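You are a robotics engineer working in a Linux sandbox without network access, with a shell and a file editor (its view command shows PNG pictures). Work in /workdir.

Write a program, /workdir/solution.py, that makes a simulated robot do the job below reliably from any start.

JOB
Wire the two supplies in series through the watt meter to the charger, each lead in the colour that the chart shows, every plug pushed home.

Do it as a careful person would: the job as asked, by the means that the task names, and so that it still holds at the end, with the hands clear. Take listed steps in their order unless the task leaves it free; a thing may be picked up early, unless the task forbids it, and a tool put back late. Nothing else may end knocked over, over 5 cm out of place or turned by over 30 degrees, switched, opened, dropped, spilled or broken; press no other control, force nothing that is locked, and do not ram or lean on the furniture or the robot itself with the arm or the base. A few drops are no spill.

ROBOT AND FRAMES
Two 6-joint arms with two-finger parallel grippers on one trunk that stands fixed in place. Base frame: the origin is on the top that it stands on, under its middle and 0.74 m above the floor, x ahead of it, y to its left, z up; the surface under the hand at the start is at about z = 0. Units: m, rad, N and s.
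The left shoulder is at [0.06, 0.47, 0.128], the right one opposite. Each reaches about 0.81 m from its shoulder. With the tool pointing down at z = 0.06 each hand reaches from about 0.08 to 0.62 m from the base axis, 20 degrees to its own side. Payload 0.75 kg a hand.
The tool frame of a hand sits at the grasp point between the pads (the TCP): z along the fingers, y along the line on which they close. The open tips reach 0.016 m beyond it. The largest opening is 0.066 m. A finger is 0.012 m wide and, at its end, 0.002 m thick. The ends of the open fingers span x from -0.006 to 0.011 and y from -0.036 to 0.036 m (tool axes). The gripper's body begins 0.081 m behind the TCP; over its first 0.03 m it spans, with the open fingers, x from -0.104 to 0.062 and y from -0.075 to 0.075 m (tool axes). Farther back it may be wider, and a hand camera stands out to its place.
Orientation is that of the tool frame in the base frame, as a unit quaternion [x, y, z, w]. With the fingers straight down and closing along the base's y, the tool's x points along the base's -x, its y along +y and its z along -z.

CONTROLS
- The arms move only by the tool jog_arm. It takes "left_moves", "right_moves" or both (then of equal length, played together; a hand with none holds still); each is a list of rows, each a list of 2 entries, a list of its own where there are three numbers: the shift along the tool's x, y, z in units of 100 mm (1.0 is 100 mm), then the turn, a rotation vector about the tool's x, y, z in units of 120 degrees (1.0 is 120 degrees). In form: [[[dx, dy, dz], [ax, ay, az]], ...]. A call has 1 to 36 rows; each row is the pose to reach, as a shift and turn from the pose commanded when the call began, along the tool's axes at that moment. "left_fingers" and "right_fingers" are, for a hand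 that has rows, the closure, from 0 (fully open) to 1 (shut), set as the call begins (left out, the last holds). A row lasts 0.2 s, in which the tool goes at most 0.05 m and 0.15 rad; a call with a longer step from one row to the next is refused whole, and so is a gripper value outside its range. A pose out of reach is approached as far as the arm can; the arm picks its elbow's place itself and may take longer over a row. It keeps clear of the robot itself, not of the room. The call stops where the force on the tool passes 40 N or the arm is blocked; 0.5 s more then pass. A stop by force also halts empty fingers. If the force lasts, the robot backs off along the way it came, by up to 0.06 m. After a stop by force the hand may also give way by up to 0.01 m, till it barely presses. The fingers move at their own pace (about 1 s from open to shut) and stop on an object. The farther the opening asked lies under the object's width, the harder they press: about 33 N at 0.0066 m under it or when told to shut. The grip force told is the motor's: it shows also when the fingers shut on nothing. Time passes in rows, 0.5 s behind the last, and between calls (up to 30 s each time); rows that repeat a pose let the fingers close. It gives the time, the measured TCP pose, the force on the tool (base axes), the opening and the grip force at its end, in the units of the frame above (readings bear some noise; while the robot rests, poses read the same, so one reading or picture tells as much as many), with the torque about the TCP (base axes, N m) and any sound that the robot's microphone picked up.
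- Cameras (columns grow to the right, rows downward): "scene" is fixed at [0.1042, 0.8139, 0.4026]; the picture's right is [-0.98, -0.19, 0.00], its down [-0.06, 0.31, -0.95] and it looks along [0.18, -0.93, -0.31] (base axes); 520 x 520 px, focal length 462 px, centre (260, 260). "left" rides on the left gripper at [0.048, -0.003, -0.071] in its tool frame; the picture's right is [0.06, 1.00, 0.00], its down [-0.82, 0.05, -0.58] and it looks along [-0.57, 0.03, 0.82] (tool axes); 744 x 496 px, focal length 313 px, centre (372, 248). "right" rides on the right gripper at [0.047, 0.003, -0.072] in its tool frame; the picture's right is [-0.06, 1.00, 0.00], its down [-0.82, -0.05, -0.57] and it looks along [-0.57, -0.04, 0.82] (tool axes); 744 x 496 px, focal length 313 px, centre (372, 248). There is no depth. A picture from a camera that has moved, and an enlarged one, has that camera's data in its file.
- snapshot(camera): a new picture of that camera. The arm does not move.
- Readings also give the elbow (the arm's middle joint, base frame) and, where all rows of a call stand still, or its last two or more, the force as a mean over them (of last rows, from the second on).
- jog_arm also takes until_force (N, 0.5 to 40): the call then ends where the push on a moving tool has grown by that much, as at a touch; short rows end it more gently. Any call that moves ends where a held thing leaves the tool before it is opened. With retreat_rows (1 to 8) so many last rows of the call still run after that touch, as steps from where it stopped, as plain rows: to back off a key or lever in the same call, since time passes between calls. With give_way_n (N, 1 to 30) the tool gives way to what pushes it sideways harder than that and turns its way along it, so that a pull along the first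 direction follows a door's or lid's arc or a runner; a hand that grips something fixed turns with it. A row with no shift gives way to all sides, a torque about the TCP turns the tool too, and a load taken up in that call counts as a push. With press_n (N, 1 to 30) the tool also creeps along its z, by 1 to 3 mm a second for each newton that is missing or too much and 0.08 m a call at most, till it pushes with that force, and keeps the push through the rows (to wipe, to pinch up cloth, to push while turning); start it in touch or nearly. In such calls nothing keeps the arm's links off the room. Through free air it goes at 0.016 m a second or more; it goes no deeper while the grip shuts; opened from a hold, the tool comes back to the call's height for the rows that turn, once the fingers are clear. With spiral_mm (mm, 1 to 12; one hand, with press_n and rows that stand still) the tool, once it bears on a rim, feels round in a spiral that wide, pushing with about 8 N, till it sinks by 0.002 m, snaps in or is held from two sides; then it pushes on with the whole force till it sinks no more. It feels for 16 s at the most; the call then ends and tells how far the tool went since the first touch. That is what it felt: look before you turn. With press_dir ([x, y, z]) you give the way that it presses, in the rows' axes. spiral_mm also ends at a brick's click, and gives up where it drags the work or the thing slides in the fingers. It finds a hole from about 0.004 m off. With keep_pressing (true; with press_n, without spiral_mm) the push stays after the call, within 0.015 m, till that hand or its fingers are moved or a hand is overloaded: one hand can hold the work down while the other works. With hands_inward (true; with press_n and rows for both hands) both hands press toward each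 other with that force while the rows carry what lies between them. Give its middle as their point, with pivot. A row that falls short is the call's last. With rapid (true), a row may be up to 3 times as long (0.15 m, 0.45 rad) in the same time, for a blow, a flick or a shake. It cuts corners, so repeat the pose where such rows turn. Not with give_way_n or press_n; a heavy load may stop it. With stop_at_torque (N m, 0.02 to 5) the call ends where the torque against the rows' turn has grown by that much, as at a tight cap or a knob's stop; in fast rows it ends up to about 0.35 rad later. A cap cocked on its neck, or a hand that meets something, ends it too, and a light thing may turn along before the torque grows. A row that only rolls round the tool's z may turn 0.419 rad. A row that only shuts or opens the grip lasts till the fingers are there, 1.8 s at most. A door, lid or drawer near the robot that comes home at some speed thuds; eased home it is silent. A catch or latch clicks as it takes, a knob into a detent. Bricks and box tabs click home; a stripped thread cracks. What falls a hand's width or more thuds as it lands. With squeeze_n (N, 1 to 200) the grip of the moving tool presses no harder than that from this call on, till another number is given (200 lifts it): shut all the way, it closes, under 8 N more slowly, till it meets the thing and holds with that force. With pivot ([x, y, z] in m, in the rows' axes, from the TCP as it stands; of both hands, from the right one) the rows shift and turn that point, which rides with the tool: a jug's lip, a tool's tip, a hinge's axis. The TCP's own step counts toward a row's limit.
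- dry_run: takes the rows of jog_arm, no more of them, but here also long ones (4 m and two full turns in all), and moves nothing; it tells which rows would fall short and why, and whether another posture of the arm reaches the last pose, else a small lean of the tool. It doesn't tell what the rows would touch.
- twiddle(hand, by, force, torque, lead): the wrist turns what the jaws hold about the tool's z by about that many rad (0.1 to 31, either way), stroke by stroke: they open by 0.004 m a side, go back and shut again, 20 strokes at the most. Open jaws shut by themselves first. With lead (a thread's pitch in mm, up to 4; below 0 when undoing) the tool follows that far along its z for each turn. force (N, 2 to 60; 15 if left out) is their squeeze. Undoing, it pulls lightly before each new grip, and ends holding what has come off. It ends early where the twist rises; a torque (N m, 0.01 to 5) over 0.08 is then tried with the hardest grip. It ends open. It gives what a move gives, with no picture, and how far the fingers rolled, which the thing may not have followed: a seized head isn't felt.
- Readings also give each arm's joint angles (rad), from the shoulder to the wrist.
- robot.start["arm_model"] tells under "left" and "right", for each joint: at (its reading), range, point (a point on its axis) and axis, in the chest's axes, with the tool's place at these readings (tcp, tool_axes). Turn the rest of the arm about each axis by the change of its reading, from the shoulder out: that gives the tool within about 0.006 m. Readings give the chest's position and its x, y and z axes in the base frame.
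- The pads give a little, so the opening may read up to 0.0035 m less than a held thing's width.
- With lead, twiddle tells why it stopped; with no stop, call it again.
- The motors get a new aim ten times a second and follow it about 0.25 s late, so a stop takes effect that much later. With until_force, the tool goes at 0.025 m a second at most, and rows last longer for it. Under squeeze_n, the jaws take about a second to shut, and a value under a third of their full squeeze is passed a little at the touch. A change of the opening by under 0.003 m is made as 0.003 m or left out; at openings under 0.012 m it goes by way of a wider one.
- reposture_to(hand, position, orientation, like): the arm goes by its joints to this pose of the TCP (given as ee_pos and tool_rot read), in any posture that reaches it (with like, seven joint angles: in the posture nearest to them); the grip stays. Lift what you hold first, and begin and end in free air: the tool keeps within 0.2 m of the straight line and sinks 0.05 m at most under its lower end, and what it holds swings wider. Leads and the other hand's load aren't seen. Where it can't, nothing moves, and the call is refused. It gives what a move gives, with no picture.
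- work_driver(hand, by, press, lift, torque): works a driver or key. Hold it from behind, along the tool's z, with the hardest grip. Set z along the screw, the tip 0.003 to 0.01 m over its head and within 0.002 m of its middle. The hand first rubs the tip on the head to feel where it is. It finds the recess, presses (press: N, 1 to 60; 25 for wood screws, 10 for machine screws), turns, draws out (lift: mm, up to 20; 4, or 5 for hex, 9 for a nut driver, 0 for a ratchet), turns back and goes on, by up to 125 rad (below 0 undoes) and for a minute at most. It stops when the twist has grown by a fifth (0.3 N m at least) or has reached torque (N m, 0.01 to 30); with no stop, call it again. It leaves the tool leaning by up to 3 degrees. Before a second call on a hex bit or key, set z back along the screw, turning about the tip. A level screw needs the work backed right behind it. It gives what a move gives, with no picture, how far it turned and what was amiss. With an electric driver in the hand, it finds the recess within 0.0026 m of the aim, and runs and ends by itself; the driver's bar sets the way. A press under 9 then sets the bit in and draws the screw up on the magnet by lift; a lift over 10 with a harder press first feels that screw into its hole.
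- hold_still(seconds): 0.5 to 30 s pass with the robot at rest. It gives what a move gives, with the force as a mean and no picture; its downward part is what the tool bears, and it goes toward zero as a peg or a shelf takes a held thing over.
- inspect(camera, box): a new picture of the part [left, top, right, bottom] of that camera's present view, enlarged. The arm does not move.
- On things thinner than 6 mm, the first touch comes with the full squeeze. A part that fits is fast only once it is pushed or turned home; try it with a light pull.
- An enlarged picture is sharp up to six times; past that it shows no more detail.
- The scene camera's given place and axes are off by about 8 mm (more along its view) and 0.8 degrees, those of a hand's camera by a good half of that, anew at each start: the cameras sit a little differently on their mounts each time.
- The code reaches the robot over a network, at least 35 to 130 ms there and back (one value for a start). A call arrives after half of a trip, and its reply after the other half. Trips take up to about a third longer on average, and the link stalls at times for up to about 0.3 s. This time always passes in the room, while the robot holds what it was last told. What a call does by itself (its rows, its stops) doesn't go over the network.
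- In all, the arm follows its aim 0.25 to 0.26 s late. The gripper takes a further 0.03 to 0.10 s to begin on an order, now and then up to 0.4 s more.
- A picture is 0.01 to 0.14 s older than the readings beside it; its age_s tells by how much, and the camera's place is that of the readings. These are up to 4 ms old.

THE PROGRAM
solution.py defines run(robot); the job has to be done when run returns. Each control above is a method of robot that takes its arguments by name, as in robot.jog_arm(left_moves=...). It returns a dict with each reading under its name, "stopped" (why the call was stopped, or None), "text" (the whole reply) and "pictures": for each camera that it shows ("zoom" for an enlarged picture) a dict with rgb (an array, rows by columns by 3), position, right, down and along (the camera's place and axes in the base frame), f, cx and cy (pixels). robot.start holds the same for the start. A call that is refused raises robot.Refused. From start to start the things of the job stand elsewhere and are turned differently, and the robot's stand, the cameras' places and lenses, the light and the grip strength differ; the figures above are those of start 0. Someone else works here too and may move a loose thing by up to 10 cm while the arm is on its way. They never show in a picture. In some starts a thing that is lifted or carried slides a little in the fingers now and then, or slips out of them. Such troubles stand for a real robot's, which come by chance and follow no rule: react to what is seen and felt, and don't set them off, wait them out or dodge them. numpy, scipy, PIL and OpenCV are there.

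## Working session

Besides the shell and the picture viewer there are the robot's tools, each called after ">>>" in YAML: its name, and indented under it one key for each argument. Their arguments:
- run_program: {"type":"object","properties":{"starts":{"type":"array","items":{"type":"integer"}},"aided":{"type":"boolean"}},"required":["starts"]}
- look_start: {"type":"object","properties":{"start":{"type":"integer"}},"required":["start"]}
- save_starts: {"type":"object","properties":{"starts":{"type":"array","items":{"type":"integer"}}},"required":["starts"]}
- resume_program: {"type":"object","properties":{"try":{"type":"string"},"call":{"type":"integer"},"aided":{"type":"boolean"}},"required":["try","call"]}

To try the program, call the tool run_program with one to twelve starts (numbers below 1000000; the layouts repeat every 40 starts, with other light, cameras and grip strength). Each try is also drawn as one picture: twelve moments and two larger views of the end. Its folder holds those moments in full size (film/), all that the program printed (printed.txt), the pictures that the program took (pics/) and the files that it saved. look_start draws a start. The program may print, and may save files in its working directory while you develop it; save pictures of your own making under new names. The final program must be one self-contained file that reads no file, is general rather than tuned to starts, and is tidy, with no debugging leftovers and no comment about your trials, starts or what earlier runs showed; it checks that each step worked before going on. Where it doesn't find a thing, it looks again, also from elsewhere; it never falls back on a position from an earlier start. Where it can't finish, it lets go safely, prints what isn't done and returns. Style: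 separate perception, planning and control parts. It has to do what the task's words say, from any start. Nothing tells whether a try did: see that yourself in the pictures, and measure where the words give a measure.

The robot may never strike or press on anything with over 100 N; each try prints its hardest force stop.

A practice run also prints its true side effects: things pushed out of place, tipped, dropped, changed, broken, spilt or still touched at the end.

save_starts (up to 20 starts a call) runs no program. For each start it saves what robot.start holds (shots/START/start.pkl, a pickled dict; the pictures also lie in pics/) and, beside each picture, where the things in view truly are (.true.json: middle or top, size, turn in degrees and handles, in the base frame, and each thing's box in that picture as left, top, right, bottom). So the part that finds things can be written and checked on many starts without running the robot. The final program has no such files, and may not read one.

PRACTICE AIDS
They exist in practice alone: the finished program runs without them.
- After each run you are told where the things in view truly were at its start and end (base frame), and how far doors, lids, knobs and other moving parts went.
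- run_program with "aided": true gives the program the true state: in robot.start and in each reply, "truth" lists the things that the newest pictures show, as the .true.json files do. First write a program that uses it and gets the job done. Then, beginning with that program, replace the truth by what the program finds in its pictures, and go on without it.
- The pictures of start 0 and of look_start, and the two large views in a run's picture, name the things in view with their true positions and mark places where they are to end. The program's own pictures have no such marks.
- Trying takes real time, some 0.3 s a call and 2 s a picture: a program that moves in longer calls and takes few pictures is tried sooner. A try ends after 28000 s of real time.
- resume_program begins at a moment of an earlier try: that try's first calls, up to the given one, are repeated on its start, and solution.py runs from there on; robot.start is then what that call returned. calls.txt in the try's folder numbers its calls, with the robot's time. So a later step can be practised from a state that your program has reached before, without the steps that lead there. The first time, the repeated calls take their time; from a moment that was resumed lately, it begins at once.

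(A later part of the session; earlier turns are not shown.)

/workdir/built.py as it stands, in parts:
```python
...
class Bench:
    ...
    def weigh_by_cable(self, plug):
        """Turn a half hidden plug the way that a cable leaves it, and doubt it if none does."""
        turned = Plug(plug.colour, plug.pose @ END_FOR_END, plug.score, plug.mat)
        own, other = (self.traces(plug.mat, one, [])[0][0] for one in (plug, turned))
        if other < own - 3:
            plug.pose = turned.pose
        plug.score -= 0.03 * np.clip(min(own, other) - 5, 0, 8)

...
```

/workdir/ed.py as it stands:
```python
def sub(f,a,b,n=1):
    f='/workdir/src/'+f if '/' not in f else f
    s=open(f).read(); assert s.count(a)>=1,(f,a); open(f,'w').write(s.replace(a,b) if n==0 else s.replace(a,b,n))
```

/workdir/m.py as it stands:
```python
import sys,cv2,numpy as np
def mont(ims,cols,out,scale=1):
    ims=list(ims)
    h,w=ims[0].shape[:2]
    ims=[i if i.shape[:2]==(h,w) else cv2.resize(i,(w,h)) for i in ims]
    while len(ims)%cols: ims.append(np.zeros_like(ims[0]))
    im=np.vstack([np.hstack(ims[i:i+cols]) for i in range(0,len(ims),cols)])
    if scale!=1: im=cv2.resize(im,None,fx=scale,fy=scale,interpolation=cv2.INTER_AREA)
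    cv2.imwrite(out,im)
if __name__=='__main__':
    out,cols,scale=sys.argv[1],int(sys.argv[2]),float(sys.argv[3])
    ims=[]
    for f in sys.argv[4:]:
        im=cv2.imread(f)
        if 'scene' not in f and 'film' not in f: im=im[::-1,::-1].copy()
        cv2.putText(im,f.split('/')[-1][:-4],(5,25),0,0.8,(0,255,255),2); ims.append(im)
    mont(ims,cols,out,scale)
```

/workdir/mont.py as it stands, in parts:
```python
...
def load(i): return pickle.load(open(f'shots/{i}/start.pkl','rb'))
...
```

```bash
cd /workdir && cat src/o_lookout.py src/p_job.py
```

```text
# ======================================================================================
# Control: looking round
# ======================================================================================

STATION = np.array([0.25, 0.2, 0.55])  # Where the left camera looks down from; the right one opposite.
# Where the left camera sees most of the panel from: its place, and the hand's yaw and pitch in degrees.
PANEL_VIEWS = (([0.13, 0.18, 0.2], -10, 38), ([0.14, 0.03, 0.2], 5, 38), ([0.16, 0.1, 0.18], 0, 42),
               ([0.17, 0.22, 0.22], -20, 35), ([0.12, 0.08, 0.24], 0, 35))
CHART_VIEWS = ([0.12, 0.04, 0.2], [0.1, 0.14, 0.22])


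class Lookout:
    """Takes the hands' cameras to where they see the mat and the panel."""

    def __init__(self, hands, calibration):
        self.hands, self.calibration = hands, calibration
        self.map_shifts = {hand.side: np.zeros(3) for hand in hands}

    @property
    def rig(self):
        return self.calibration.rig

    def park(self, hand, shift=(0, 0, 0)):
        """Take a hand high up, to where its camera sees its half of the mat between the open fingers."""
        lifts = [hand.pose.shifted([0, 0, height - hand.pose.p[2]]) for height in (0.14, 0.11, 0.08, 0.05)
                 if height > hand.pose.p[2] + 0.01]
        for lifted in itertools.islice(filter(hand.reaches, lifts), 1):
            hand.go(lifted, speed=0.02)
        tool = hand.behind_camera((STATION + shift) * [1, hand.sign, 1], hand_axes(hand.sign * 90 * DEG, -45 * DEG))
        eye, gap = tool(hand.mount.p), tool(FINGERTIP)
        aim = eye + (gap - eye) * eye[2] / (eye[2] - gap[2])
        hand.go(tool.shifted([STATION[0] + shift[0] - aim[0], 0, 0]), speed=0.046, opening=FULL_OPENING)

    def mat_map(self, hand, shift):
        """A map of a hand's half of the mat, from its station shifted by so much."""
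        self.park(hand, shift)
        views = [hand.look(np.array([[x, hand.sign * y, 0] for x in (0.04, 0.46) for y in span]))
                 for span in ((-0.17, 0.17), (0.15, 0.49))]
        for view in views:
            view.camera = view.camera.shifted(self.map_shifts[hand.side])
        return MatMap(views, self.rig, [0.26, hand.sign * 0.16], [0.25, 0.34])

    def correct_maps(self, mapped, found):
        """Learn how far the maps are off, from a plug that was then seen from close by."""
        miss = (found.middle - mapped.middle) * [1, 1, 0]
        if np.linalg.norm(miss) < 0.01:
            self.map_shifts[mapped.mat.side] += 0.5 * miss

    def search_rig(self, view):
        """Look for the row of sockets at any distance. True if it was found."""
        fixes, before = [], self.calibration.state[-3:].copy()
        for distance in np.arange(0.26, 0.50, 0.03):
            self.calibration.suppose_rig([distance, 0.03, 0.0], [0.015, 0.1, 4 * DEG])
            fix = self.calibration.locate(view)
            if fix:
                fixes.append((sum(fix.support.values()), distance, fix))
        support, distance, fix = max(fixes, key=lambda entry: entry[0], default=(0, 0, None))
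        note("search", support, distance)
        if support < 3.0:
            self.calibration.suppose_rig(before, [0.015, 0.015, 2 * DEG])
            return False
        self.calibration.suppose_rig([distance, 0.03, 0.0], [0.05, 0.2, 10 * DEG])
        self.calibration.learn(view, fix)
        return True

    def see_panel(self, view):
        """Measure a view against the sockets and learn from it. None if they aren't made out."""
        fix = self.calibration.locate(view)
        note("panel", fix and (fix.camera.twist_from(self.calibration.forecast(view)[0]) * np.repeat([1000, 1 / DEG], 3)).round(1), fix and np.round(list(fix.support.values()), 1))
        if fix is None or sum(fix.support.values()) < 1.3:
            return None
        self.calibration.learn(view, fix)
        return fix

    def look_from(self, hand, place, yaw, pitch):
        """A picture with the camera at a place; place and yaw are given as for the left hand."""
        hand.go(hand.behind_camera(np.multiply(place, [1, hand.sign, 1]), hand_axes(hand.sign * yaw * DEG, pitch * DEG)),
                opening=FULL_OPENING)
        return hand.look()

    def find_rig(self, hand):
        """Find the rig wherever it stands, from one place after the other."""
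        if not any(self.search_rig(self.look_from(hand, *place)) for place in PANEL_VIEWS):
            raise Setback("the sockets were not found")

    def look_at_sockets(self, hand, along):
        """A view of the sockets round a place along the panel, and its fix. Finds a moved rig again."""
        for attempt in range(3):
            hand.go(self.rig @ Pose([-0.04, along + 0.02 * attempt * hand.sign, 0.125], hand_axes(0, 20 * DEG)), opening=FULL_OPENING)
            view = hand.look(self.rig(np.array(list(itertools.product((0, -0.05), (along - 0.12, along + 0.12), (0.02, 0.06))))))
            fix = self.see_panel(view)
            if fix:
                return view, fix
            self.find_rig(hand)
        raise Setback("the sockets were not made out")

    def read_chart(self):
        """Pan over the chart till all of it shows between the fingers. None if it can't be read."""
        for hand in self.hands:
            for place, yaw in itertools.product(CHART_VIEWS, (0, 9, -9, 18, -18, 27)):
                with contextlib.suppress(Setback):
                    if colours := chart_colours(self.look_from(hand, place, yaw, 30), self.rig):
                        return colours
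            self.park(hand)
        return None

    def measure_camera(self, hand):
        """Find how a hand's camera truly sits, from its fingertips against the mat."""
        views = [hand.lens]
        for x, y in ((0.14, 0.2), (0.11, 0.17), (0.13, 0.23), (0.10, 0.13), (0.15, 0.26), (0.09, 0.2)):
            views.append(self.look_from(hand, [x, y, 0.18], 0, 0))
            mount = measure_mount(views, hand.told_mount) if len(views) > 3 else None
            if mount:
                hand.mount = mount
                break
        note(hand.side, "mount", len(views), hand.mount.twist_from(hand.told_mount)[:3] * 1000)

    def calibrate(self):
        """Find the rig, and with its sockets each arm's errors."""
        self.park(self.hands[1])
        for hand in self.hands:
            self.measure_camera(hand)
            if hand is self.hands[0]:
                self.find_rig(hand)
            fixes = filter(None, (self.see_panel(self.look_from(hand, *place)) for place in PANEL_VIEWS[hand is self.hands[0]:]))
            if not list(itertools.islice(fixes, 1 if hand is self.hands[0] else 2)):
                self.find_rig(hand)
            for y in (0.04, 0.18):
                hand.go(Pose([self.rig.p[0] - 0.05, hand.sign * y, 0.095], hand_axes(self.rig.yaw, 22 * DEG)))
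                self.see_panel(hand.look())
            self.park(hand)


# ======================================================================================
# Control: the job
# ======================================================================================

MOST_STEPS = 80
CARRY_HEIGHT = 0.075
HOLD_FORCE, ROCKING_FORCE = 27.0, 30.0
FIRST_PUSHES, LATER_PUSHES = np.arange(10, 36, 2.5), (10, 17, 22, 26, 42)
# A plug that is seen farther off the panel is not home: one that was heard to snap in, and any other.
SNAPPED_GAP, UNSNAPPED_GAP = 2.3 * MM, 1.0 * MM
PLUG_BOX = np.array(list(itertools.product((-0.05, 0.03), (-0.025, 0.025), (0.0,))))
SOCKET_BOX = np.array(list(itertools.product((0.0,), (-0.035, 0.035), (-0.014, 0.014))))


class Job:
    """The whole job.

    `filled` are the sockets with a plug, `snapped` those where it was heard to snap in, `standing`
    gives the gaps of those that are not home, and `unchecked` were worked on since they were last seen.
    """

    def __init__(self, robot):
        self.robot, start = Link(robot), robot.start
        chest = Pose(start["chest position"], np.array(start["chest axes"]).T)
        self.calibration = Calibration({side: Chain(start["arm_model"][side], chest) for side in SIDES})
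        self.hands = [Hand(self.robot, side, self.calibration) for side in SIDES]
        self.links = customary_colours()
        self.lookout, self.planner = Lookout(self.hands, self.calibration), Planner(self.hands)
        self.filled, self.snapped, self.standing, self.unchecked = set(), set(), {}, set()
        self.mended, self.misread = [], []

    @property
    def rig(self):
        return self.calibration.rig

    @property
    def to_mend(self):
        return [name for name in self.standing if self.mended.count(name) < (2 if name in self.snapped else 5)]

    def colour_for(self, socket):
        return next(colour for link, colour in self.links.items() if socket in link)

    def run(self):
        """Do the job, step by step. True if a last look finds every plug home."""
        if not any(self.attempt(self.lookout.calibrate) for _ in range(3)):
            return False
        if not self.attempt(self.take_colours):
            print("The chart could not be read; the leads get the customary colours.")
        for _ in range(MOST_STEPS):
            if self.unchecked:
                self.attempt(self.check, [self.unchecked.pop()])
            elif self.to_mend:
                self.attempt(self.mend, self.to_mend[0])
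            elif len(self.filled) < len(SOCKETS):
                self.attempt(self.take_step)
            elif self.attempt(self.check_all) and len(self.filled) == len(SOCKETS) and not self.to_mend:
                return not self.standing
        return False

    def attempt(self, action, *arguments):
        """Do something, then clear the hands whether it worked or not. True if it worked."""
        try:
            action(*arguments)
            return True
        except Setback as setback:
            note("SETBACK", setback)
            return False
        finally:
            for hand in self.hands:
                self.clear(hand)

    def clear(self, hand):
        """Let go and take a hand up and away."""
        for back in () if hand.parked else (0.0, 0.02, 0.05):
            try:
                if hand.opening < 0.018:
                    hand.arm.grip(0.024)
                if back:
                    hand.go(hand.pose.shifted([-back, 0, 0.01]), speed=0.01)
                return self.lookout.park(hand)
            except Setback as setback:
                note("SETBACK in clear", setback)
                continue

    def helper_of(self, hand):
        return next(other for other in self.hands if other is not hand)

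    # ---- Looking ----

    def take_colours(self):
        colours = self.lookout.read_chart()
        if colours is None:
            raise Setback("the chart was not made out")
        self.links = colours

    def survey(self):
        """Map the mat from above, and from other places as long as plugs are missing."""
        maps = []
        for shift in ((0, 0, 0), (0.05, 0.05, 0), (-0.05, -0.04, -0.03)):
            maps += [self.lookout.mat_map(hand, shift) for hand in self.hands]
            bench = Bench(maps, self.rig, self.links, self.filled, self.misread)
            note("bench", bench.sure, " ".join("%s%.2f" % (p.colour[0], p.score) for p in bench.loose), bench=bench)
            if bench.sure:
                break
        return bench

    def check(self, sockets):
        """Look at neighbouring sockets and bring the record of them up to date.

        A socket that shows neither a plug nor its bare rim is looked at again from the side.
        If it still doesn't, a snap that was heard there counts.
        """
        hand = self.planner.hand_for(self.rig, sockets[0])
        self.clear(self.helper_of(hand))
        for aside in (0.0, 0.02, -0.02):
            view, fix = self.lookout.look_at_sockets(hand, np.mean([socket_point(name)[1] for name in sockets]) + aside)
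            gaps = {name: plug_gap(view, fix.camera, name, self.colour_for(name)) for name in sockets}
            unclear = {name for name in sockets if gaps[name] is None and fix.support.get(name, 0) < 0.75}
            if not unclear:
                break
        gaps.update(dict.fromkeys(unclear & self.snapped, 0.0))
        for name, gap in gaps.items():
            self.standing.pop(name, None)
            self.filled.discard(name)
            if gap is None:
                self.snapped.discard(name)
            else:
                self.filled.add(name)
                if gap > (SNAPPED_GAP if name in self.snapped else UNSNAPPED_GAP):
                    self.standing[name] = gap
            note("state", name, name in self.filled, self.standing.get(name))

    def check_all(self):
        names = list(SOCKETS)
        for pair in zip(names[::2], names[1::2]):
            self.check(pair)

    # ---- Moving leads ----

    def take_step(self):
        bench = self.survey()
        step = self.planner.next_step(bench)
        if step is None:
            self.misread.clear()
            self.planner.missed.clear()
            self.check_all()
            raise Setback("no loose plug is in sight and within reach")
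        note("STEP", step.hand.side, step.plug.colour, step.plug.middle[:2] * 1000, round(step.plug.pose.yaw / DEG), step.socket or (step.spot and "spot%s" % (step.spot.p[:2] * 1000).round()) or "drag%s%s" % ((step.on_cable.p[:2] * 1000).round(), (step.shift[:2] * 1000).round()), "cost %.2f" % step.cost, [round(v) for v in (step.grip.behind / MM, step.grip.pitch / DEG, step.grip.roll / DEG, step.grip.yaw / DEG, step.grip.opening / MM)], bench=bench)
        tool = step.grip.tool(step.on_cable or step.plug.pose)
        self.planner.missed.append(tool)
        step.hand.go(tool.shifted([0, 0, 0.13]), tool.shifted([0, 0, 0.07]), speed=0.046)
        if step.on_cable:
            self.planner.dragged.append(step.plug.colour)
            return self.drag(step)
        held = self.pick(step)
        taken_at = step.hand.pose
        try:
            if step.socket:
                self.unchecked.add(step.socket)
                self.plug_in(step.hand, step.plug.colour, held, step.socket)
            else:
                self.lay_down(step.hand, step.spot @ upright(held).inverse)
        except Setback as setback:
            note("SETBACK", setback)
            if 0.009 < step.hand.opening < 0.016:
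                self.lay_down(step.hand, taken_at)
        else:
            self.planner.missed.pop()
            if step.socket:
                self.planner.dragged.clear()

    def come_down(self, hand, tool, height, opening):
        hand.go(tool.shifted([0, 0, height + 0.015]), tool.shifted([0, 0, height]), speed=0.012, opening=opening)
        note("miss", (hand.pose.p - tool.p - [0, 0, height]) * 1000)

    @staticmethod
    def shut_on_plug(hand):
        hand.arm.grip(0.0)
        note("opening", hand.opening)
        if abs(hand.opening - 0.012) > 0.0022:
            raise Setback("the fingers didn't shut on the plug alone")

    def pick(self, step):
        """Grip a plug on the mat and slide it back. Returns its pose in the tool's frame."""
        hand, plug = step.hand, step.plug
        for height, reach in ((0.022, 0.025), (0.0, 0.005)):
            plug = plug_from_close(hand.look(plug.pose(PLUG_BOX * 1.3)), self.rig, plug, reach)
            if plug is None or plug.opposes(step.plug):
                self.misread.append((step.plug, plug))
                raise Setback("the plug doesn't lie as it was mapped")
            note("plug at", (plug.middle - step.plug.middle) * 1000, rotation_vector(step.plug.pose.R.T @ plug.pose.R) / DEG)
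            self.come_down(hand, step.grip.tool(plug.pose), height, step.grip.opening)
        self.lookout.correct_maps(step.plug, plug)
        held = between_pads(hand.pose.inverse @ plug.pose)
        self.shut_on_plug(hand)
        if step.shift.any():
            hand.carry(hand.pose.shifted(step.shift + [0, 0, 3 * MM]))
        return held

    def drag(self, step):
        """Take a plug's cable and drag the plug into the open."""
        hand = step.hand
        place = cable_from_close(hand.look(step.on_cable(PLUG_BOX)), self.rig, step.plug.colour, step.on_cable)
        if place is None:
            raise Setback("the cable is not where it was")
        self.come_down(hand, step.grip.tool(place), 0.0, step.grip.opening)
        for height in (0.0, 0.011, 0.022):
            tool = step.grip.tool(place).shifted([0, 0, height])
            if height:
                hand.arm.grip(step.grip.opening)
                hand.go(tool, speed=0.006)
            hand.arm.grip(0.0)
            note("cable opening", hand.opening)
            if hand.opening > HOLDING:
                break
        hand.carry(tool.shifted([0, 0, 6 * MM]))
        hand.carry(tool.shifted(step.shift + [0, 0, 6 * MM]))

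    def bring(self, hand, tool):
        """Lift a held plug and carry it to above a pose of the tool, round the rig's corner if need be."""
        lifted = hand.pose.shifted([0, 0, CARRY_HEIGHT + 5 * MM - hand.pose.p[2]])
        above = tool.shifted([0, 0, lifted.p[2] - tool.p[2]])
        near = [pose.shifted(-self.rig.R[:, 0] * max(0.0, self.rig.inverse(pose.p)[0] + 0.055)) for pose in (lifted, above)]
        stops = [hand.pose]
        for stop in (lifted, *near, above):
            if np.abs(stop.twist_from(stops[-1])).max() > 4 * MM and (stop is above or hand.reaches(stop)):
                stops.append(stop)
        for stop in stops[1:]:
            hand.carry(stop)

    def lay_down(self, hand, tool):
        if np.linalg.norm((tool.p - hand.pose.p)[:2]) > 0.01:
            self.bring(hand, tool)
        hand.go(tool.shifted([0, 0, 2 * MM]), speed=0.012)

    # ---- Plugging in ----

    def in_hand(self, view, hand, colour, held):
        held = plug_in_hand(view, colour, held)
        if held is None or hand.opening < 0.009:
            raise Setback("the plug is no longer in the hand")
        note("held", held.p * 1000, np.arctan2(-held.R[2, 0], -held.R[0, 0]) / DEG)
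        return held

    def plug_in(self, hand, colour, held, socket):
        """Carry a held plug to its socket, line it up by eye and by touch, and push it home."""
        self.bring(hand, before_socket(self.rig, socket, 0.03) @ upright(held).inverse)
        held = self.in_hand(hand.look((hand.pose @ held)(PLUG_BOX)), hand, colour, held)
        for _ in range(4):
            held, insertion, sight_line = self.line_up(hand, colour, held, socket)
            if insertion.sound(sight_line) and insertion.enter() and self.press_home(insertion, socket, FIRST_PUSHES):
                self.filled.add(socket)
                note("CHECK" if insertion.snapped else "NOSNAP", socket)
                return hand.arm.grip(0.026)
            note("RETRY")
            insertion.back_out()
        raise Setback("the plug didn't go in")

    def line_up(self, hand, colour, held, socket):
        """Bring a held plug before its socket and see how the two stand to each other.

        Returns the plug's pose in the tool's frame, the insertion and the line of sight.
        """
        for _ in range(3):
            tools = [before_socket(self.rig, socket, gap) @ upright(held).inverse for gap in (0.017, 0.009)]
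            if clearance(self.rig, (), tools[1].shifted(self.rig.R[:, 0] * (0.009 + PIN_LENGTH)), 0.012) < 0.5 * MM:
                raise Setback("the plug has turned too far in the fingers")
            hand.go(*tools, speed=0.008)
            view = hand.look(np.vstack([(hand.pose @ held)([[-0.04, 0, 0]]), self.rig(socket_point(socket) + SOCKET_BOX)]))
            held, fix = self.in_hand(view, hand, colour, held), self.calibration.locate(view)
            if fix is None or fix.support.get(socket, 0) < 0.4:
                note("no rim", fix and fix.support)
                self.calibration.loosen_rig([5 * MM, 5 * MM, 1 * DEG])
                continue
            seen = (fix.camera @ hand.mount.inverse @ held).shifted(-socket_point(socket))
            note("tip", seen(PIN_TIP) * 1000, "axis", seen.R[1:, 0] / DEG)
            if np.linalg.norm(seen(PIN_TIP)[1:]) < 4.5 * MM and np.linalg.norm(seen.R[1:, 0]) < 3 * DEG:
                tip = hand.pose @ Pose(held(PIN_TIP))
                square = tip.moved(np.r_[-self.rig.R @ seen(PIN_TIP), self.rig.R @ np.cross(seen.R[:, 0], [1, 0, 0])])
                insertion = Insertion(hand, self.rig.R, held(PIN_TIP), square @ Pose(-held(PIN_TIP)))
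                return held, insertion, unit(square.p - view.camera.p)
            self.calibration.learn(view, fix)
        raise Setback("the socket was not made out")

    def press_home(self, insertion, socket, forces):
        """Push a plug along its axis, harder and harder, till it snaps in. False if the socket doesn't hold it.

        Before the push gets hard enough to turn the rig, the other hand holds that down.
        """
        helper, borne = self.helper_of(insertion.hand), 0.0
        turning_force = 10.0 / (abs(socket_point(socket)[1]) + RIG_HALF_WIDTH)
        try:
            for force in forces:
                if insertion.at_end:
                    break
                if force > turning_force or insertion.depth > PIN_LENGTH:
                    self.hold_rig(helper, socket)
                if not insertion.press(force):
                    break
                borne = force
            for rocking in ROCKINGS:
                if insertion.depth > CLASPED and not insertion.at_end:
                    insertion.rock(min(borne, ROCKING_FORCE), rocking)
            if insertion.snapped:
                self.snapped.add(socket)
            return insertion.snapped or insertion.depth > CLASPED
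        finally:
            shift = max(0.0, insertion.depth - PIN_LENGTH)
            insertion.hand.arm.relax()
            self.calibration.loosen_rig(np.array([0.5 * MM, 0.3 * MM, 0.1 * DEG]) * (1 + shift / MM))
            self.free_rig(helper)

    def hold_rig(self, helper, socket):
        """Press the rig onto the mat with the idle hand's fingertips, unless they are there already."""
        tool = helper.parked and self.planner.brace(self.rig, helper, socket)
        if tool:
            helper.go(tool.shifted([0, 0.03 * helper.sign, 0.2]), tool.shifted([0, 0, 0.04]), opening=0.0)
            helper.go(tool.shifted([0, 0, 5 * MM]), speed=0.01)
            for force in (8, HOLD_FORCE):
                helper.arm.push(helper.arm.angles, helper.arm.lag[:, 0], FINGERTIP * [0, 0, 1], [0, 0, -force])
                note("hold", self.rig.inverse(helper.pose(FINGERTIP * [0, 0, 1])) * 1000, np.round(helper.arm.told("wrist_force")))

    def free_rig(self, helper):
        if not helper.parked:
            helper.arm.relax()
            self.lookout.park(helper)

    def mend(self, socket):
        """Take hold of a plug that stands off the panel and push it home. If that didn't help, pull it out."""
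        note("AGAIN", socket, self.standing[socket])
        in_vain = socket not in self.snapped and self.mended.count(socket) % 2
        self.mended.append(socket)
        self.unchecked.add(socket)
        hand, gap = self.planner.hand_for(self.rig, socket), self.standing[socket]
        plug = before_socket(self.rig, socket, gap - PIN_LENGTH)
        tool = Grip(behind=23 * MM).tool(plug)
        hand.go(tool.shifted([0, 0, 0.1]))
        self.come_down(hand, tool, 0.0, 0.024)
        tip = (hand.pose.inverse @ plug)(PIN_TIP)
        self.shut_on_plug(hand)
        insertion = Insertion(hand, self.rig.R, tip, hand.pose.shifted(self.rig.R[:, 0] * (gap - PIN_LENGTH)))
        if in_vain:
            self.pull_out(insertion, socket)
        else:
            self.press_home(insertion, socket, LATER_PUSHES)

    def pull_out(self, insertion, socket):
        """Draw a plug out of its socket and lay it on the mat before it."""
        hand, helper = insertion.hand, self.helper_of(insertion.hand)
        try:
            self.hold_rig(helper, socket)
            insertion.back_out()
        finally:
            self.calibration.loosen_rig([2 * MM, 1 * MM, 0.4 * DEG])
            self.free_rig(helper)
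        if insertion.depth > 0:
            raise Setback("the plug didn't come out")
        away = insertion.mouth.shifted(-0.05 * self.rig.R[:, 0])
        hand.carry(away)
        self.lay_down(hand, away.shifted([0, 0, BODY_HALF - SOCKET_HEIGHT]))


def run(robot):
    job = Job(robot)
    if job.run():
        print("All five leads are plugged in, and every plug is home.")
        return
    for name in SOCKETS:
        if name not in job.filled or name in job.standing:
            print(f"Not done: the {job.colour_for(name)} plug for {name} is not home.")
    print("The job could not be finished and checked.")
```

```bash
cd /workdir && cat tmp/feat.py && cat tmp/evp.py && cat dev.py && cat ed.py
```

```text
from dev import *
import dev,io,contextlib
out=[]
for run in sys.argv[2:]:
    job,vs,L=load_job(run); ST=pickle.load(open(run+'/states.pkl','rb')); H={h.side:h for h in job.hands}
    for f in sorted(glob.glob(run+'/map*.png')):
        n=int(f[-7:-4]); st=[s for s in ST if s[0]<=n][-1]; job.calibration.state=st[1]
        V=[H[v.side].placed(v) for v in vs if v.n<=st[0]][-4:]
        if [v.side for v in V]!=['left','left','right','right']: continue
        maps=[MatMap(V[2*k:2*k+2],job.rig,[0.26,h.sign*0.16],[0.25,0.34]) for k,h in enumerate(job.hands)]
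        T=list({(c,tuple(p.p.round(3))):(c,p) for v in V for c,p in true_plugs(v.truth or [])}.values())
        seated=[(job.colour_for(s),job.rig(socket_point(s)-[.015,0,0])) for s in st[3]]
        for colour in COLOURS:
            if sum(c==colour for c,_ in seated)==(2 if colour=='yellow' else 4): continue
            for mat in maps:
                for p in find_plugs(mat,colour):
                    bare=mat.bare_share(p.middle); dist=np.linalg.norm(p.middle[:2]-mat.eye[:2])
                    sc=p.score-0.6*np.clip(1-bare/.35,0,1)-.3*dist
                    if sc<.55 or any(c==colour and np.linalg.norm(p.middle[:2]-mat.apparent(m))<.018 for c,m in seated): continue
                    layer=mat.bridged(colour); F=[]
                    for q in (p,Plug(colour,p.pose@END_FOR_END,0,mat)):
                        def mean(v,name): return float(mat.sample(v,(q.pose.p[:2]+PLUG_PATCHES[name]@q.pose.R[:2,:2].T)[None]).mean())
                        d={k:mean(layer,k) for k in PLUG_PATCHES}; d['ypin']=mean(mat.share('yellow'),'pin'); d['ybeside']=mean(mat.share('yellow'),'beside pin')
                        d['trace']=Bench.traces(mat,q,[])[0][0] if sc<1.12 else -1
                        F.append(d)
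                    dd,t=min(((np.linalg.norm((t.p-.0106*t.R[:,0]-.0044*p.pose.R[:,0]-p.middle)[:2]),t) for c,t in T if c==colour and t.p[2]<.035),key=lambda e:e[0],default=(1,None))
                    out.append(dict(run=run[5:],n=n,side=mat.side,colour=colour,p=p.middle[:2],yaw=p.pose.yaw,raw=p.score,score=sc,F=F,d=dd,dot=t and t.R[:,0]@p.pose.R[:,0]))
    pickle.dump(out,open(sys.argv[1],'wb')); print(run,len(out),flush=True)
from dev import *
import dev,io,contextlib
# every map of recent runs: chosen plugs against the truth, with and without the cable's vote
def check(run,n):
    buf=io.StringIO()
    with contextlib.redirect_stdout(buf):
        job,vs,L=CACHE; ST=STS; st=[s for s in ST if s[0]<=n][-1]; job.calibration.state=st[1]; H={h.side:h for h in job.hands}
        V=[H[v.side].placed(v) for v in vs if v.n<=st[0]][-4:]
        maps=[MatMap(V[2*k:2*k+2],job.rig,[0.26,h.sign*0.16],[0.25,0.34]) for k,h in enumerate(job.hands)]
        b=Bench(maps,job.rig,job.links,st[3],[])
    T={(c,tuple(p.p.round(3))):(c,p) for v in V for c,p in true_plugs(v.truth or [])}.values()
    bad=[]
    for p in b.loose:
        d,c,t=min(((np.linalg.norm((t([-.015,0,0])-p.middle)[:2]),c,t) for c,t in T if c==p.colour),key=lambda e:e[0],default=(1,0,None))
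        if d>.025: bad.append('FALSE %s %s %.2f'%(p.colour,(p.middle[:2]*1000).round(),p.score))
        elif t.R[:,0]@p.pose.R[:,0]<0: bad.append('REV %s %s %.2f'%(p.colour,(p.middle[:2]*1000).round(),p.score))
    miss=10-len(st[3])-len(b.loose)
    if bad or miss: print(run[9:],n,bad,'missing',miss,[l[2:] for l in buf.getvalue().split('\n') if 'weigh' in l],flush=True)
    return len(b.loose)
tot=0
for run in sys.argv[1:]:
    CACHE=load_job(run); STS=pickle.load(open(run+'/states.pkl','rb'))
    for f in sorted(glob.glob(run+'/map*.png')): tot+=check(run,int(f[-7:-4]))
print('plugs',tot)
import glob,pickle,json,sys,time,os
for _f in sorted(glob.glob('/workdir/src/*.py')): exec(compile(open(_f).read(),_f,'exec'))
np.set_printoptions(suppress=True,linewidth=200,precision=2)
from m import mont
def views(run):
    out=[]; last=None
    for i,(n,k,r,*c) in enumerate(pickle.load(open(run+'/log.pkl','rb'))):
        if 'left_ee_pos' in r: last=r
        for cam,p in r.get('pictures',{}).items():
            v=View(p); v.hand=k.get('camera',cam); v.kind=n; v.index=i; v.reading=last; v.truth=r.get('truth'); out.append(v)
    return out
def draw(im,px,col=(0,255,0),s=1):
    for u in np.reshape(px,(-1,2)):
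        if np.all(np.abs(u)<5000): cv2.circle(im,tuple(np.round((u+.5)*s*16-8).astype(int).tolist()),12,col,-1,cv2.LINE_AA,4)
def true_plugs(truth):
    out=[]
    for t in truth:
        if 'plug' in t['name']:
            R=rotation([0,0,(t['yaw']+90)*DEG])@rotation([0,(t['tilt']-90)*DEG,0])
            out.append((t['name'].split()[0],Pose(np.array(t['centre'])+R@[0.0106,0,0],R)))
    return out
def show_plug(v,pose,colour,size=300,gain=1.3):
    pts,nrm,tg,found,on=outline_edges(v,pose,colour,0.6*MM); px=v.project(pose(pts))
    c=(px.min(0)+px.max(0))/2; h=(px.max(0)-px.min(0)).max()*0.62; s=size/(2*h)
    M=np.array([[s,0,size/2-s*c[0]],[0,s,size/2-s*c[1]]]); im=cv2.warpAffine((v.rgb[...,::-1]*gain).clip(0,255).astype('u1'),M,(size,size),flags=cv2.INTER_CUBIC)
    draw(im,(px*s+M[:,2])[found]); draw(im,(px*s+M[:,2])[~found],(255,0,255)); return im[::-1,::-1].copy()
class _R: pass
def load_job(run):
    L=pickle.load(open(run+'/log.pkl','rb')); r=_R(); r.start=L[0][2]; job=Job(r)
    st,mounts=pickle.load(open(run+'/cal.pkl','rb')); job.calibration.state=st; job.calibration.covariance=np.eye(27)*1e-3**2
    H={h.side:h for h in job.hands}
    for s,m in mounts.items(): H[s].mount=Pose(*m)
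    vs=[]
    for v in views(run):
        if v.kind=='start' or v.hand=='scene': continue
        h=H[v.hand]; job.robot.reading=v.reading; v.n=v.index; v.side=v.hand; v.opening=h.opening
        v.angles=h.arm.angles_at(v.read@h.told_mount.inverse); vs.append(h.placed(v))
    return job,vs,L
def map_image(m,plugs=(),ways=()):
    b,r,y=m.shares; im=np.where(m.seen[...,None],235,170)*np.ones(3); 
    im=im*(1-np.clip(b+r+y,0,1))[...,None]+r[...,None]*[0,0,230]+y[...,None]*[0,190,220]; im=im.clip(0,255).astype('u1')
    def px(p): return ((np.asarray(p)[...,:2]-m.origin)/MM)[...,::-1]
    for w in ways:
        if w is not None: draw(im,px(w),(0,200,0))
    for p in plugs:
        c=px(p.pose([[0,.008,0],[.017,0,0],[0,-.008,0],[-.03,-.008,0],[-.03,.008,0]])); cv2.polylines(im,[np.round(c).astype(int)],True,(255,80,0),1,cv2.LINE_AA)
    im=im[::-1,::-1].copy()
    for p in plugs:
        c=np.array(im.shape[1::-1])-px(p.pose([.02,0,0])); cv2.putText(im,'%d'%(p.score*100),(int(c[0])-8,int(c[1])),0,.4,(200,0,0),1,cv2.LINE_AA)
    return im

ROBOT=None; JOB=None; NOTES=[]; STATES=[]
def _fmt(a):
    if isinstance(a,np.ndarray): return '['+' '.join('%.1f'%v if abs(a).max()>1.5 else '%.2f'%v for v in a.ravel())+']'
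    if isinstance(a,(float,np.floating)): return '%.4g'%a
    return str(a).replace('np.float64','')
def note(*a,bench=None):
    n=len(ROBOT.log)-1 if ROBOT else 0
    line='%d '%n+' '.join(_fmt(x) for x in a); NOTES.append(line)
    if ROBOT is None: print(line); return
    STATES.append((n,JOB.calibration.state.copy(),JOB.calibration.covariance.copy(),set(JOB.filled)))
    if bench is not None:
        P=bench.loose
        cv2.imwrite('map%03d.png'%n,np.hstack([map_image(m,P,[np.array([m.apparent(p) for p in w]) for (mm,_),(c,w) in bench.cables.items() if mm is m]) for m in bench.maps[:2]]))
def finish():
    open('notes.txt','w').write('\n'.join(NOTES)+'\n')
    pickle.dump((JOB.calibration.state,{h.side:(h.mount.p,h.mount.R) for h in JOB.hands}),open('cal.pkl','wb'))
    pickle.dump(STATES,open('states.pkl','wb'))
    print('filled',len(JOB.filled),'steps',sum('STEP' in l for l in NOTES),'retries',sum('RETRY' in l for l in NOTES),'again',sum('AGAIN' in l for l in NOTES),'setbacks',sum('SETBACK' in l for l in NOTES))
def bench_at(run,n=None):
    job,vs,L=load_job(run); ST=pickle.load(open(run+'/states.pkl','rb')); st=[s for s in ST if n is None or s[0]<=n][-1]
    job.calibration.state=st[1]; H={h.side:h for h in job.hands}
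    V=[H[v.side].placed(v) for v in vs if v.n<=st[0]][-4:]
    maps=[MatMap(V[2*k:2*k+2],job.rig,[0.26,h.sign*0.16],[0.25,0.34]) for k,h in enumerate(job.hands)]
    return job,Bench(maps,job.rig,job.links,st[3],[])
def sub(f,a,b,n=1):
    f='/workdir/src/'+f if '/' not in f else f
    s=open(f).read(); assert s.count(a)>=1,(f,a); open(f,'w').write(s.replace(a,b) if n==0 else s.replace(a,b,n))
```

```bash
cd /workdir && cat > tmp/x.py <<'EOF'
import pickle,numpy as np,collections
R=pickle.load(open('tmp/f1.pkl','rb'))+pickle.load(open('tmp/f2.pkl','rb'))
rows=[]
for r in R:
    a,b=r['F']; sc=r['score']
    flipped=False
    if sc<1.05 and b['trace']<a['trace']-3: a,b=b,a; flipped=True
    s0=sc-(0.03*np.clip(min(a['trace'],b['trace'])-5,0,8) if sc<1.05 else 0)
    real=r['d']<0.014
    if not real and r['d']<0.028: continue
    rows.append(dict(r=r,real=real,s0=s0,sc=sc,a=a,b=b,flipped=flipped,brass=np.clip(3*(a['ypin']-a['ybeside']),0,1),both=max(a['trace'],b['trace'])))
D=[x for x in rows if x['sc']<1.05]
print(len(rows),len(D),sum(x['real'] for x in D))
for col in ('black','red','yellow'):
  for real in (True,False):
    X=[x for x in D if x['real']==real and x['r']['colour']==col and x['s0']>0.6]
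    if X:
        print(col,real,len(X),'s0',np.percentile([x['s0'] for x in X],[10,50,90,100]).round(2),'brass',np.percentile([x['brass'] for x in X],[10,25,50,75,90]).round(2),'both',np.percentile([x['both'] for x in X],[10,25,50,75,90]).round(1))
def errors(fn):
    G=collections.defaultdict(list)
    for x in rows: G[x['r']['run'],x['r']['n'],x['r']['colour']].append(x)
    bad=0;lost=0;unsure=0
    for k,X in G.items():
        reals=[]
        for x in sorted([x for x in X if x['real']],key=lambda x:-fn(x)):
            if all(np.linalg.norm(x['r']['p']-y['r']['p'])>.02 for y in reals): reals.append(x)
        false=[fn(x) for x in X if not x['real']]
        if reals and false and max(false)>max(0.5,fn(reals[-1])): bad+=1
        lost+=sum(fn(x)<0.5 for x in reals); unsure+=sum(fn(x)<0.7 for x in reals)
    return len(G),bad,lost,unsure
print('base',errors(lambda x:x['s0']))
for wb in (0,0.1,0.15,0.2):
  for wc in (0,0.02,0.03,0.05):
    print(wb,wc,errors(lambda x:x['s0']-(x['sc']<1.05)*(wb*(1-np.clip(x['brass']*2,0,1))+wc*np.clip(9-x['both'],0,6))))
EOF
python3 - < tmp/x.py
```

```text
2250 990 244
black True 191 s0 [0.74 0.96 1.04 1.05] brass [0. 0. 1. 1. 1.] both [11.5 13.  13.4 14.2 15.3]
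black False 337 s0 [0.61 0.66 0.79 1.02] brass [0.   0.   0.   0.   0.05] both [ 6.8  8.7 11.4 13.4 14.3]
red True 41 s0 [0.72 0.96 1.02 1.04] brass [0. 0. 0. 1. 1.] both [ 9.7 12.7 13.3 14.7 15.6]
red False 109 s0 [0.62 0.74 0.8  0.86] brass [0. 0. 0. 0. 0.] both [ 6.6  8.6  9.7 11.5 14.8]
yellow True 10 s0 [0.75 0.83 0.93 0.93] brass [0. 0. 0. 1. 1.] both [ 7.6  8.2 14.  23.5 23.8]
yellow False 25 s0 [0.61 0.63 0.68 0.74] brass [0.1  0.51 1.   1.   1.  ] both [ 7.1 10.4 14.  14.6 15.2]
base (346, 4, np.int64(0), np.int64(1))
0 0 (346, 4, np.int64(0), np.int64(1))
0 0.02 (346, 1, np.int64(0), np.int64(1))
0 0.03 (346, 1, np.int64(0), np.int64(1))
0 0.05 (346, 1, np.int64(0), np.int64(2))
0.1 0 (346, 1, np.int64(0), np.int64(1))
0.1 0.02 (346, 1, np.int64(0), np.int64(1))
0.1 0.03 (346, 1, np.int64(0), np.int64(1))
0.1 0.05 (346, 1, np.int64(1), np.int64(2))
0.15 0 (346, 1, np.int64(0), np.int64(1))
0.15 0.02 (346, 1, np.int64(1), np.int64(1))
0.15 0.03 (346, 1, np.int64(1), np.int64(1))
0.15 0.05 (346, 1, np.int64(1), np.int64(2))
0.2 0 (346, 1, np.int64(1), np.int64(3))
0.2 0.02 (346, 1, np.int64(1), np.int64(3))
0.2 0.03 (346, 1, np.int64(1), np.int64(3))
0.2 0.05 (346, 1, np.int64(1), np.int64(4))
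```

```bash
cd /workdir && cp -r src old/src_ctx8 && cat > tmp/x.py <<'EOF'
from ed import sub
sub('h_bench.py','''"""Turn a half hidden plug the way that a cable leaves it, and doubt it if none does."""''','''"""Turn a half hidden plug the way that a cable leaves it. Doubt it if one leaves neither end, or both."""''')
sub('h_bench.py','''plug.score -= 0.03 * np.clip(min(own, other) - 5, 0, 8)''','''plug.score -= 0.03 * (np.clip(min(own, other) - 5, 0, 8) + np.clip(9 - max(own, other), 0, 6))''')
EOF
python3 - < tmp/x.py; python3 build.py; awk 'length>120 {print NR": "$0}' built.py
```

```text
unused ['loose']
2262 lines; 31 over 120
401:     discs = find_discs(view, prior, ys[shown], np.arange(-1, 1, PANEL_STEP / min(high, 0.06)) * min(high, 0.06) + SOCKET_HEIGHT)
494:     gate = np.clip((inside - outside - 0.12) / 0.25, 0, 1) * np.clip((inside - np.where(on_pin, 0, 0.3)[:, None]) / 0.2, 0, 1)
588:     share = np.minimum((FINGERTIP[0] + 0.008 - eye[0]) / np.minimum(rays[..., 0], -1e-6), (FINGERTIP[2] - eye[2]) / depth)
683:     for height, half_width in [(0.0, RIG_HALF_WIDTH), (0.016, RIG_HALF_WIDTH)] + [(z, BOX_HALF_WIDTH) for z in (0.03, 0.05, 0.075)]:
697:     light = np.clip(cv2.morphologyEx(level, cv2.MORPH_CLOSE, cv2.getStructuringElement(cv2.MORPH_ELLIPSE, (27, 27))), 0.62, 1.1)
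793:     "left": np.abs(patch(np.linspace(-27, -3, 7), [9.5])) * [-1, 1], "right": np.abs(patch(np.linspace(-27, -3, 7), [9.5])) * [-1, -1],
824:     scores = np.array([plug_scores(mat, layer, middles + front, np.full(len(cells), yaw)) for yaw, front in zip(yaws, fronts)])
830:             trials = guess + reach * np.array(list(itertools.product([-2 * MM, 0, 2 * MM], [-2 * MM, 0, 2 * MM], [-0.12, 0, 0.12])))
989:         points = [np.zeros((0, 3))] + [other.pose(np.outer(np.linspace(0, -0.04, 9), [1, 0, 0])) for other in self.seated.values()]
1044:     for count, (slide, tilt) in enumerate(((0, 0), (0, 0), (-5, 0), (5, 0), (0, -15), (0, 15), (-10, 0), (0, -30), (0, 30))):
1045:         guess = view.mount.inverse @ held @ about @ Pose([slide * MM, 0, 0], rotation([0, tilt * DEG, 0])) @ about.inverse
1270:                     and (tail[0] < -0.01 or abs(tail[1]) > RIG_HALF_WIDTH + 0.01) and self.comes_down_on(step.hand, end)):
1287:                     step.cost = onward[-1] + cost + max((1 + hooking * within(loop, plug.middle) for hooking, loop in loops
1342:         swept = patch(-grip.behind / MM + np.arange(-6, 7, 3), np.arange(half_width / MM + 4.5, grip.opening / 2 / MM + 4.6, 1.5))
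1343:         between = box_distances(tool.inverse(anchored), [-0.008, -grip.opening / 2, -0.08], [0.012, grip.opening / 2, 0.02])
1348:                 + np.interp(between.min(initial=1.0), [0, 2 * MM, 8 * MM], [10, 4.5, 0]) + 50 * max(0.0, 0.02 - room_from_robot(tool.p)))
1353:         return (2 * np.linalg.norm(shift) + 0.5 * self.hindrance(bench, plug.mat, anchored, plug.pose.shifted(shift), Grip())
1368:             taking = self.hindrance(bench, plug.mat, others, place, CABLE_GRIP, CABLE_RADIUS) if cable[index, 2] < 0.018 else np.inf
1374:                     steps += [Step(cost + 0.2 * (hand.sign * place.p[1] < 0), hand, plug, CABLE_GRIP, on_cable=place, shift=shift)
1379:             if clearance(bench.rig, bench.seated, end, 0.01) > 0.01 and all(self.comes_down_on(step.hand, pose) for pose in (end, tool)):
1385:         return hand.reaches(*(Grip().tool(before_socket(bench.rig, socket, gap, height)).shifted([0, -0.008 * hand.sign, 0])
1407:             if all(other.reaches(Grip().tool(spot), Grip().tool(spot).shifted([0, -0.01 * other.sign, 0.07])) for other in self.hands):
1526:             straight = self.chain.inverse(Pose(first.p + (last.p - first.p) * share, self.chain.forward(blend).R), blend)
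1571:         return self.follow([*np.linspace(self.angles_at(self.command), aims[0], count + 1)[1:-1], *aims, aims[-1], aims[-1]])
1774:                 self.hand.arm.push(self.angles_for([-8 * MM, 0, 0]), self.hand.arm.lag[:, 0], self.tip, -force * self.axes[:, 0])
1852:         hand.go(hand.behind_camera(np.multiply(place, [1, hand.sign, 1]), hand_axes(hand.sign * yaw * DEG, pitch * DEG)),
1864:             hand.go(self.rig @ Pose([-0.04, along + 0.02 * attempt * hand.sign, 0.125], hand_axes(0, 20 * DEG)), opening=FULL_OPENING)
1865:             view = hand.look(self.rig(np.array(list(itertools.product((0, -0.05), (along - 0.12, along + 0.12), (0.02, 0.06))))))
1899:             fixes = filter(None, (self.see_panel(self.look_from(hand, *place)) for place in PANEL_VIEWS[hand is self.hands[0]:]))
2120:         near = [pose.shifted(-self.rig.R[:, 0] * max(0.0, self.rig.inverse(pose.p)[0] + 0.055)) for pose in (lifted, above)]
2163:             view = hand.look(np.vstack([(hand.pose @ held)([[-0.04, 0, 0]]), self.rig(socket_point(socket) + SOCKET_BOX)]))
```

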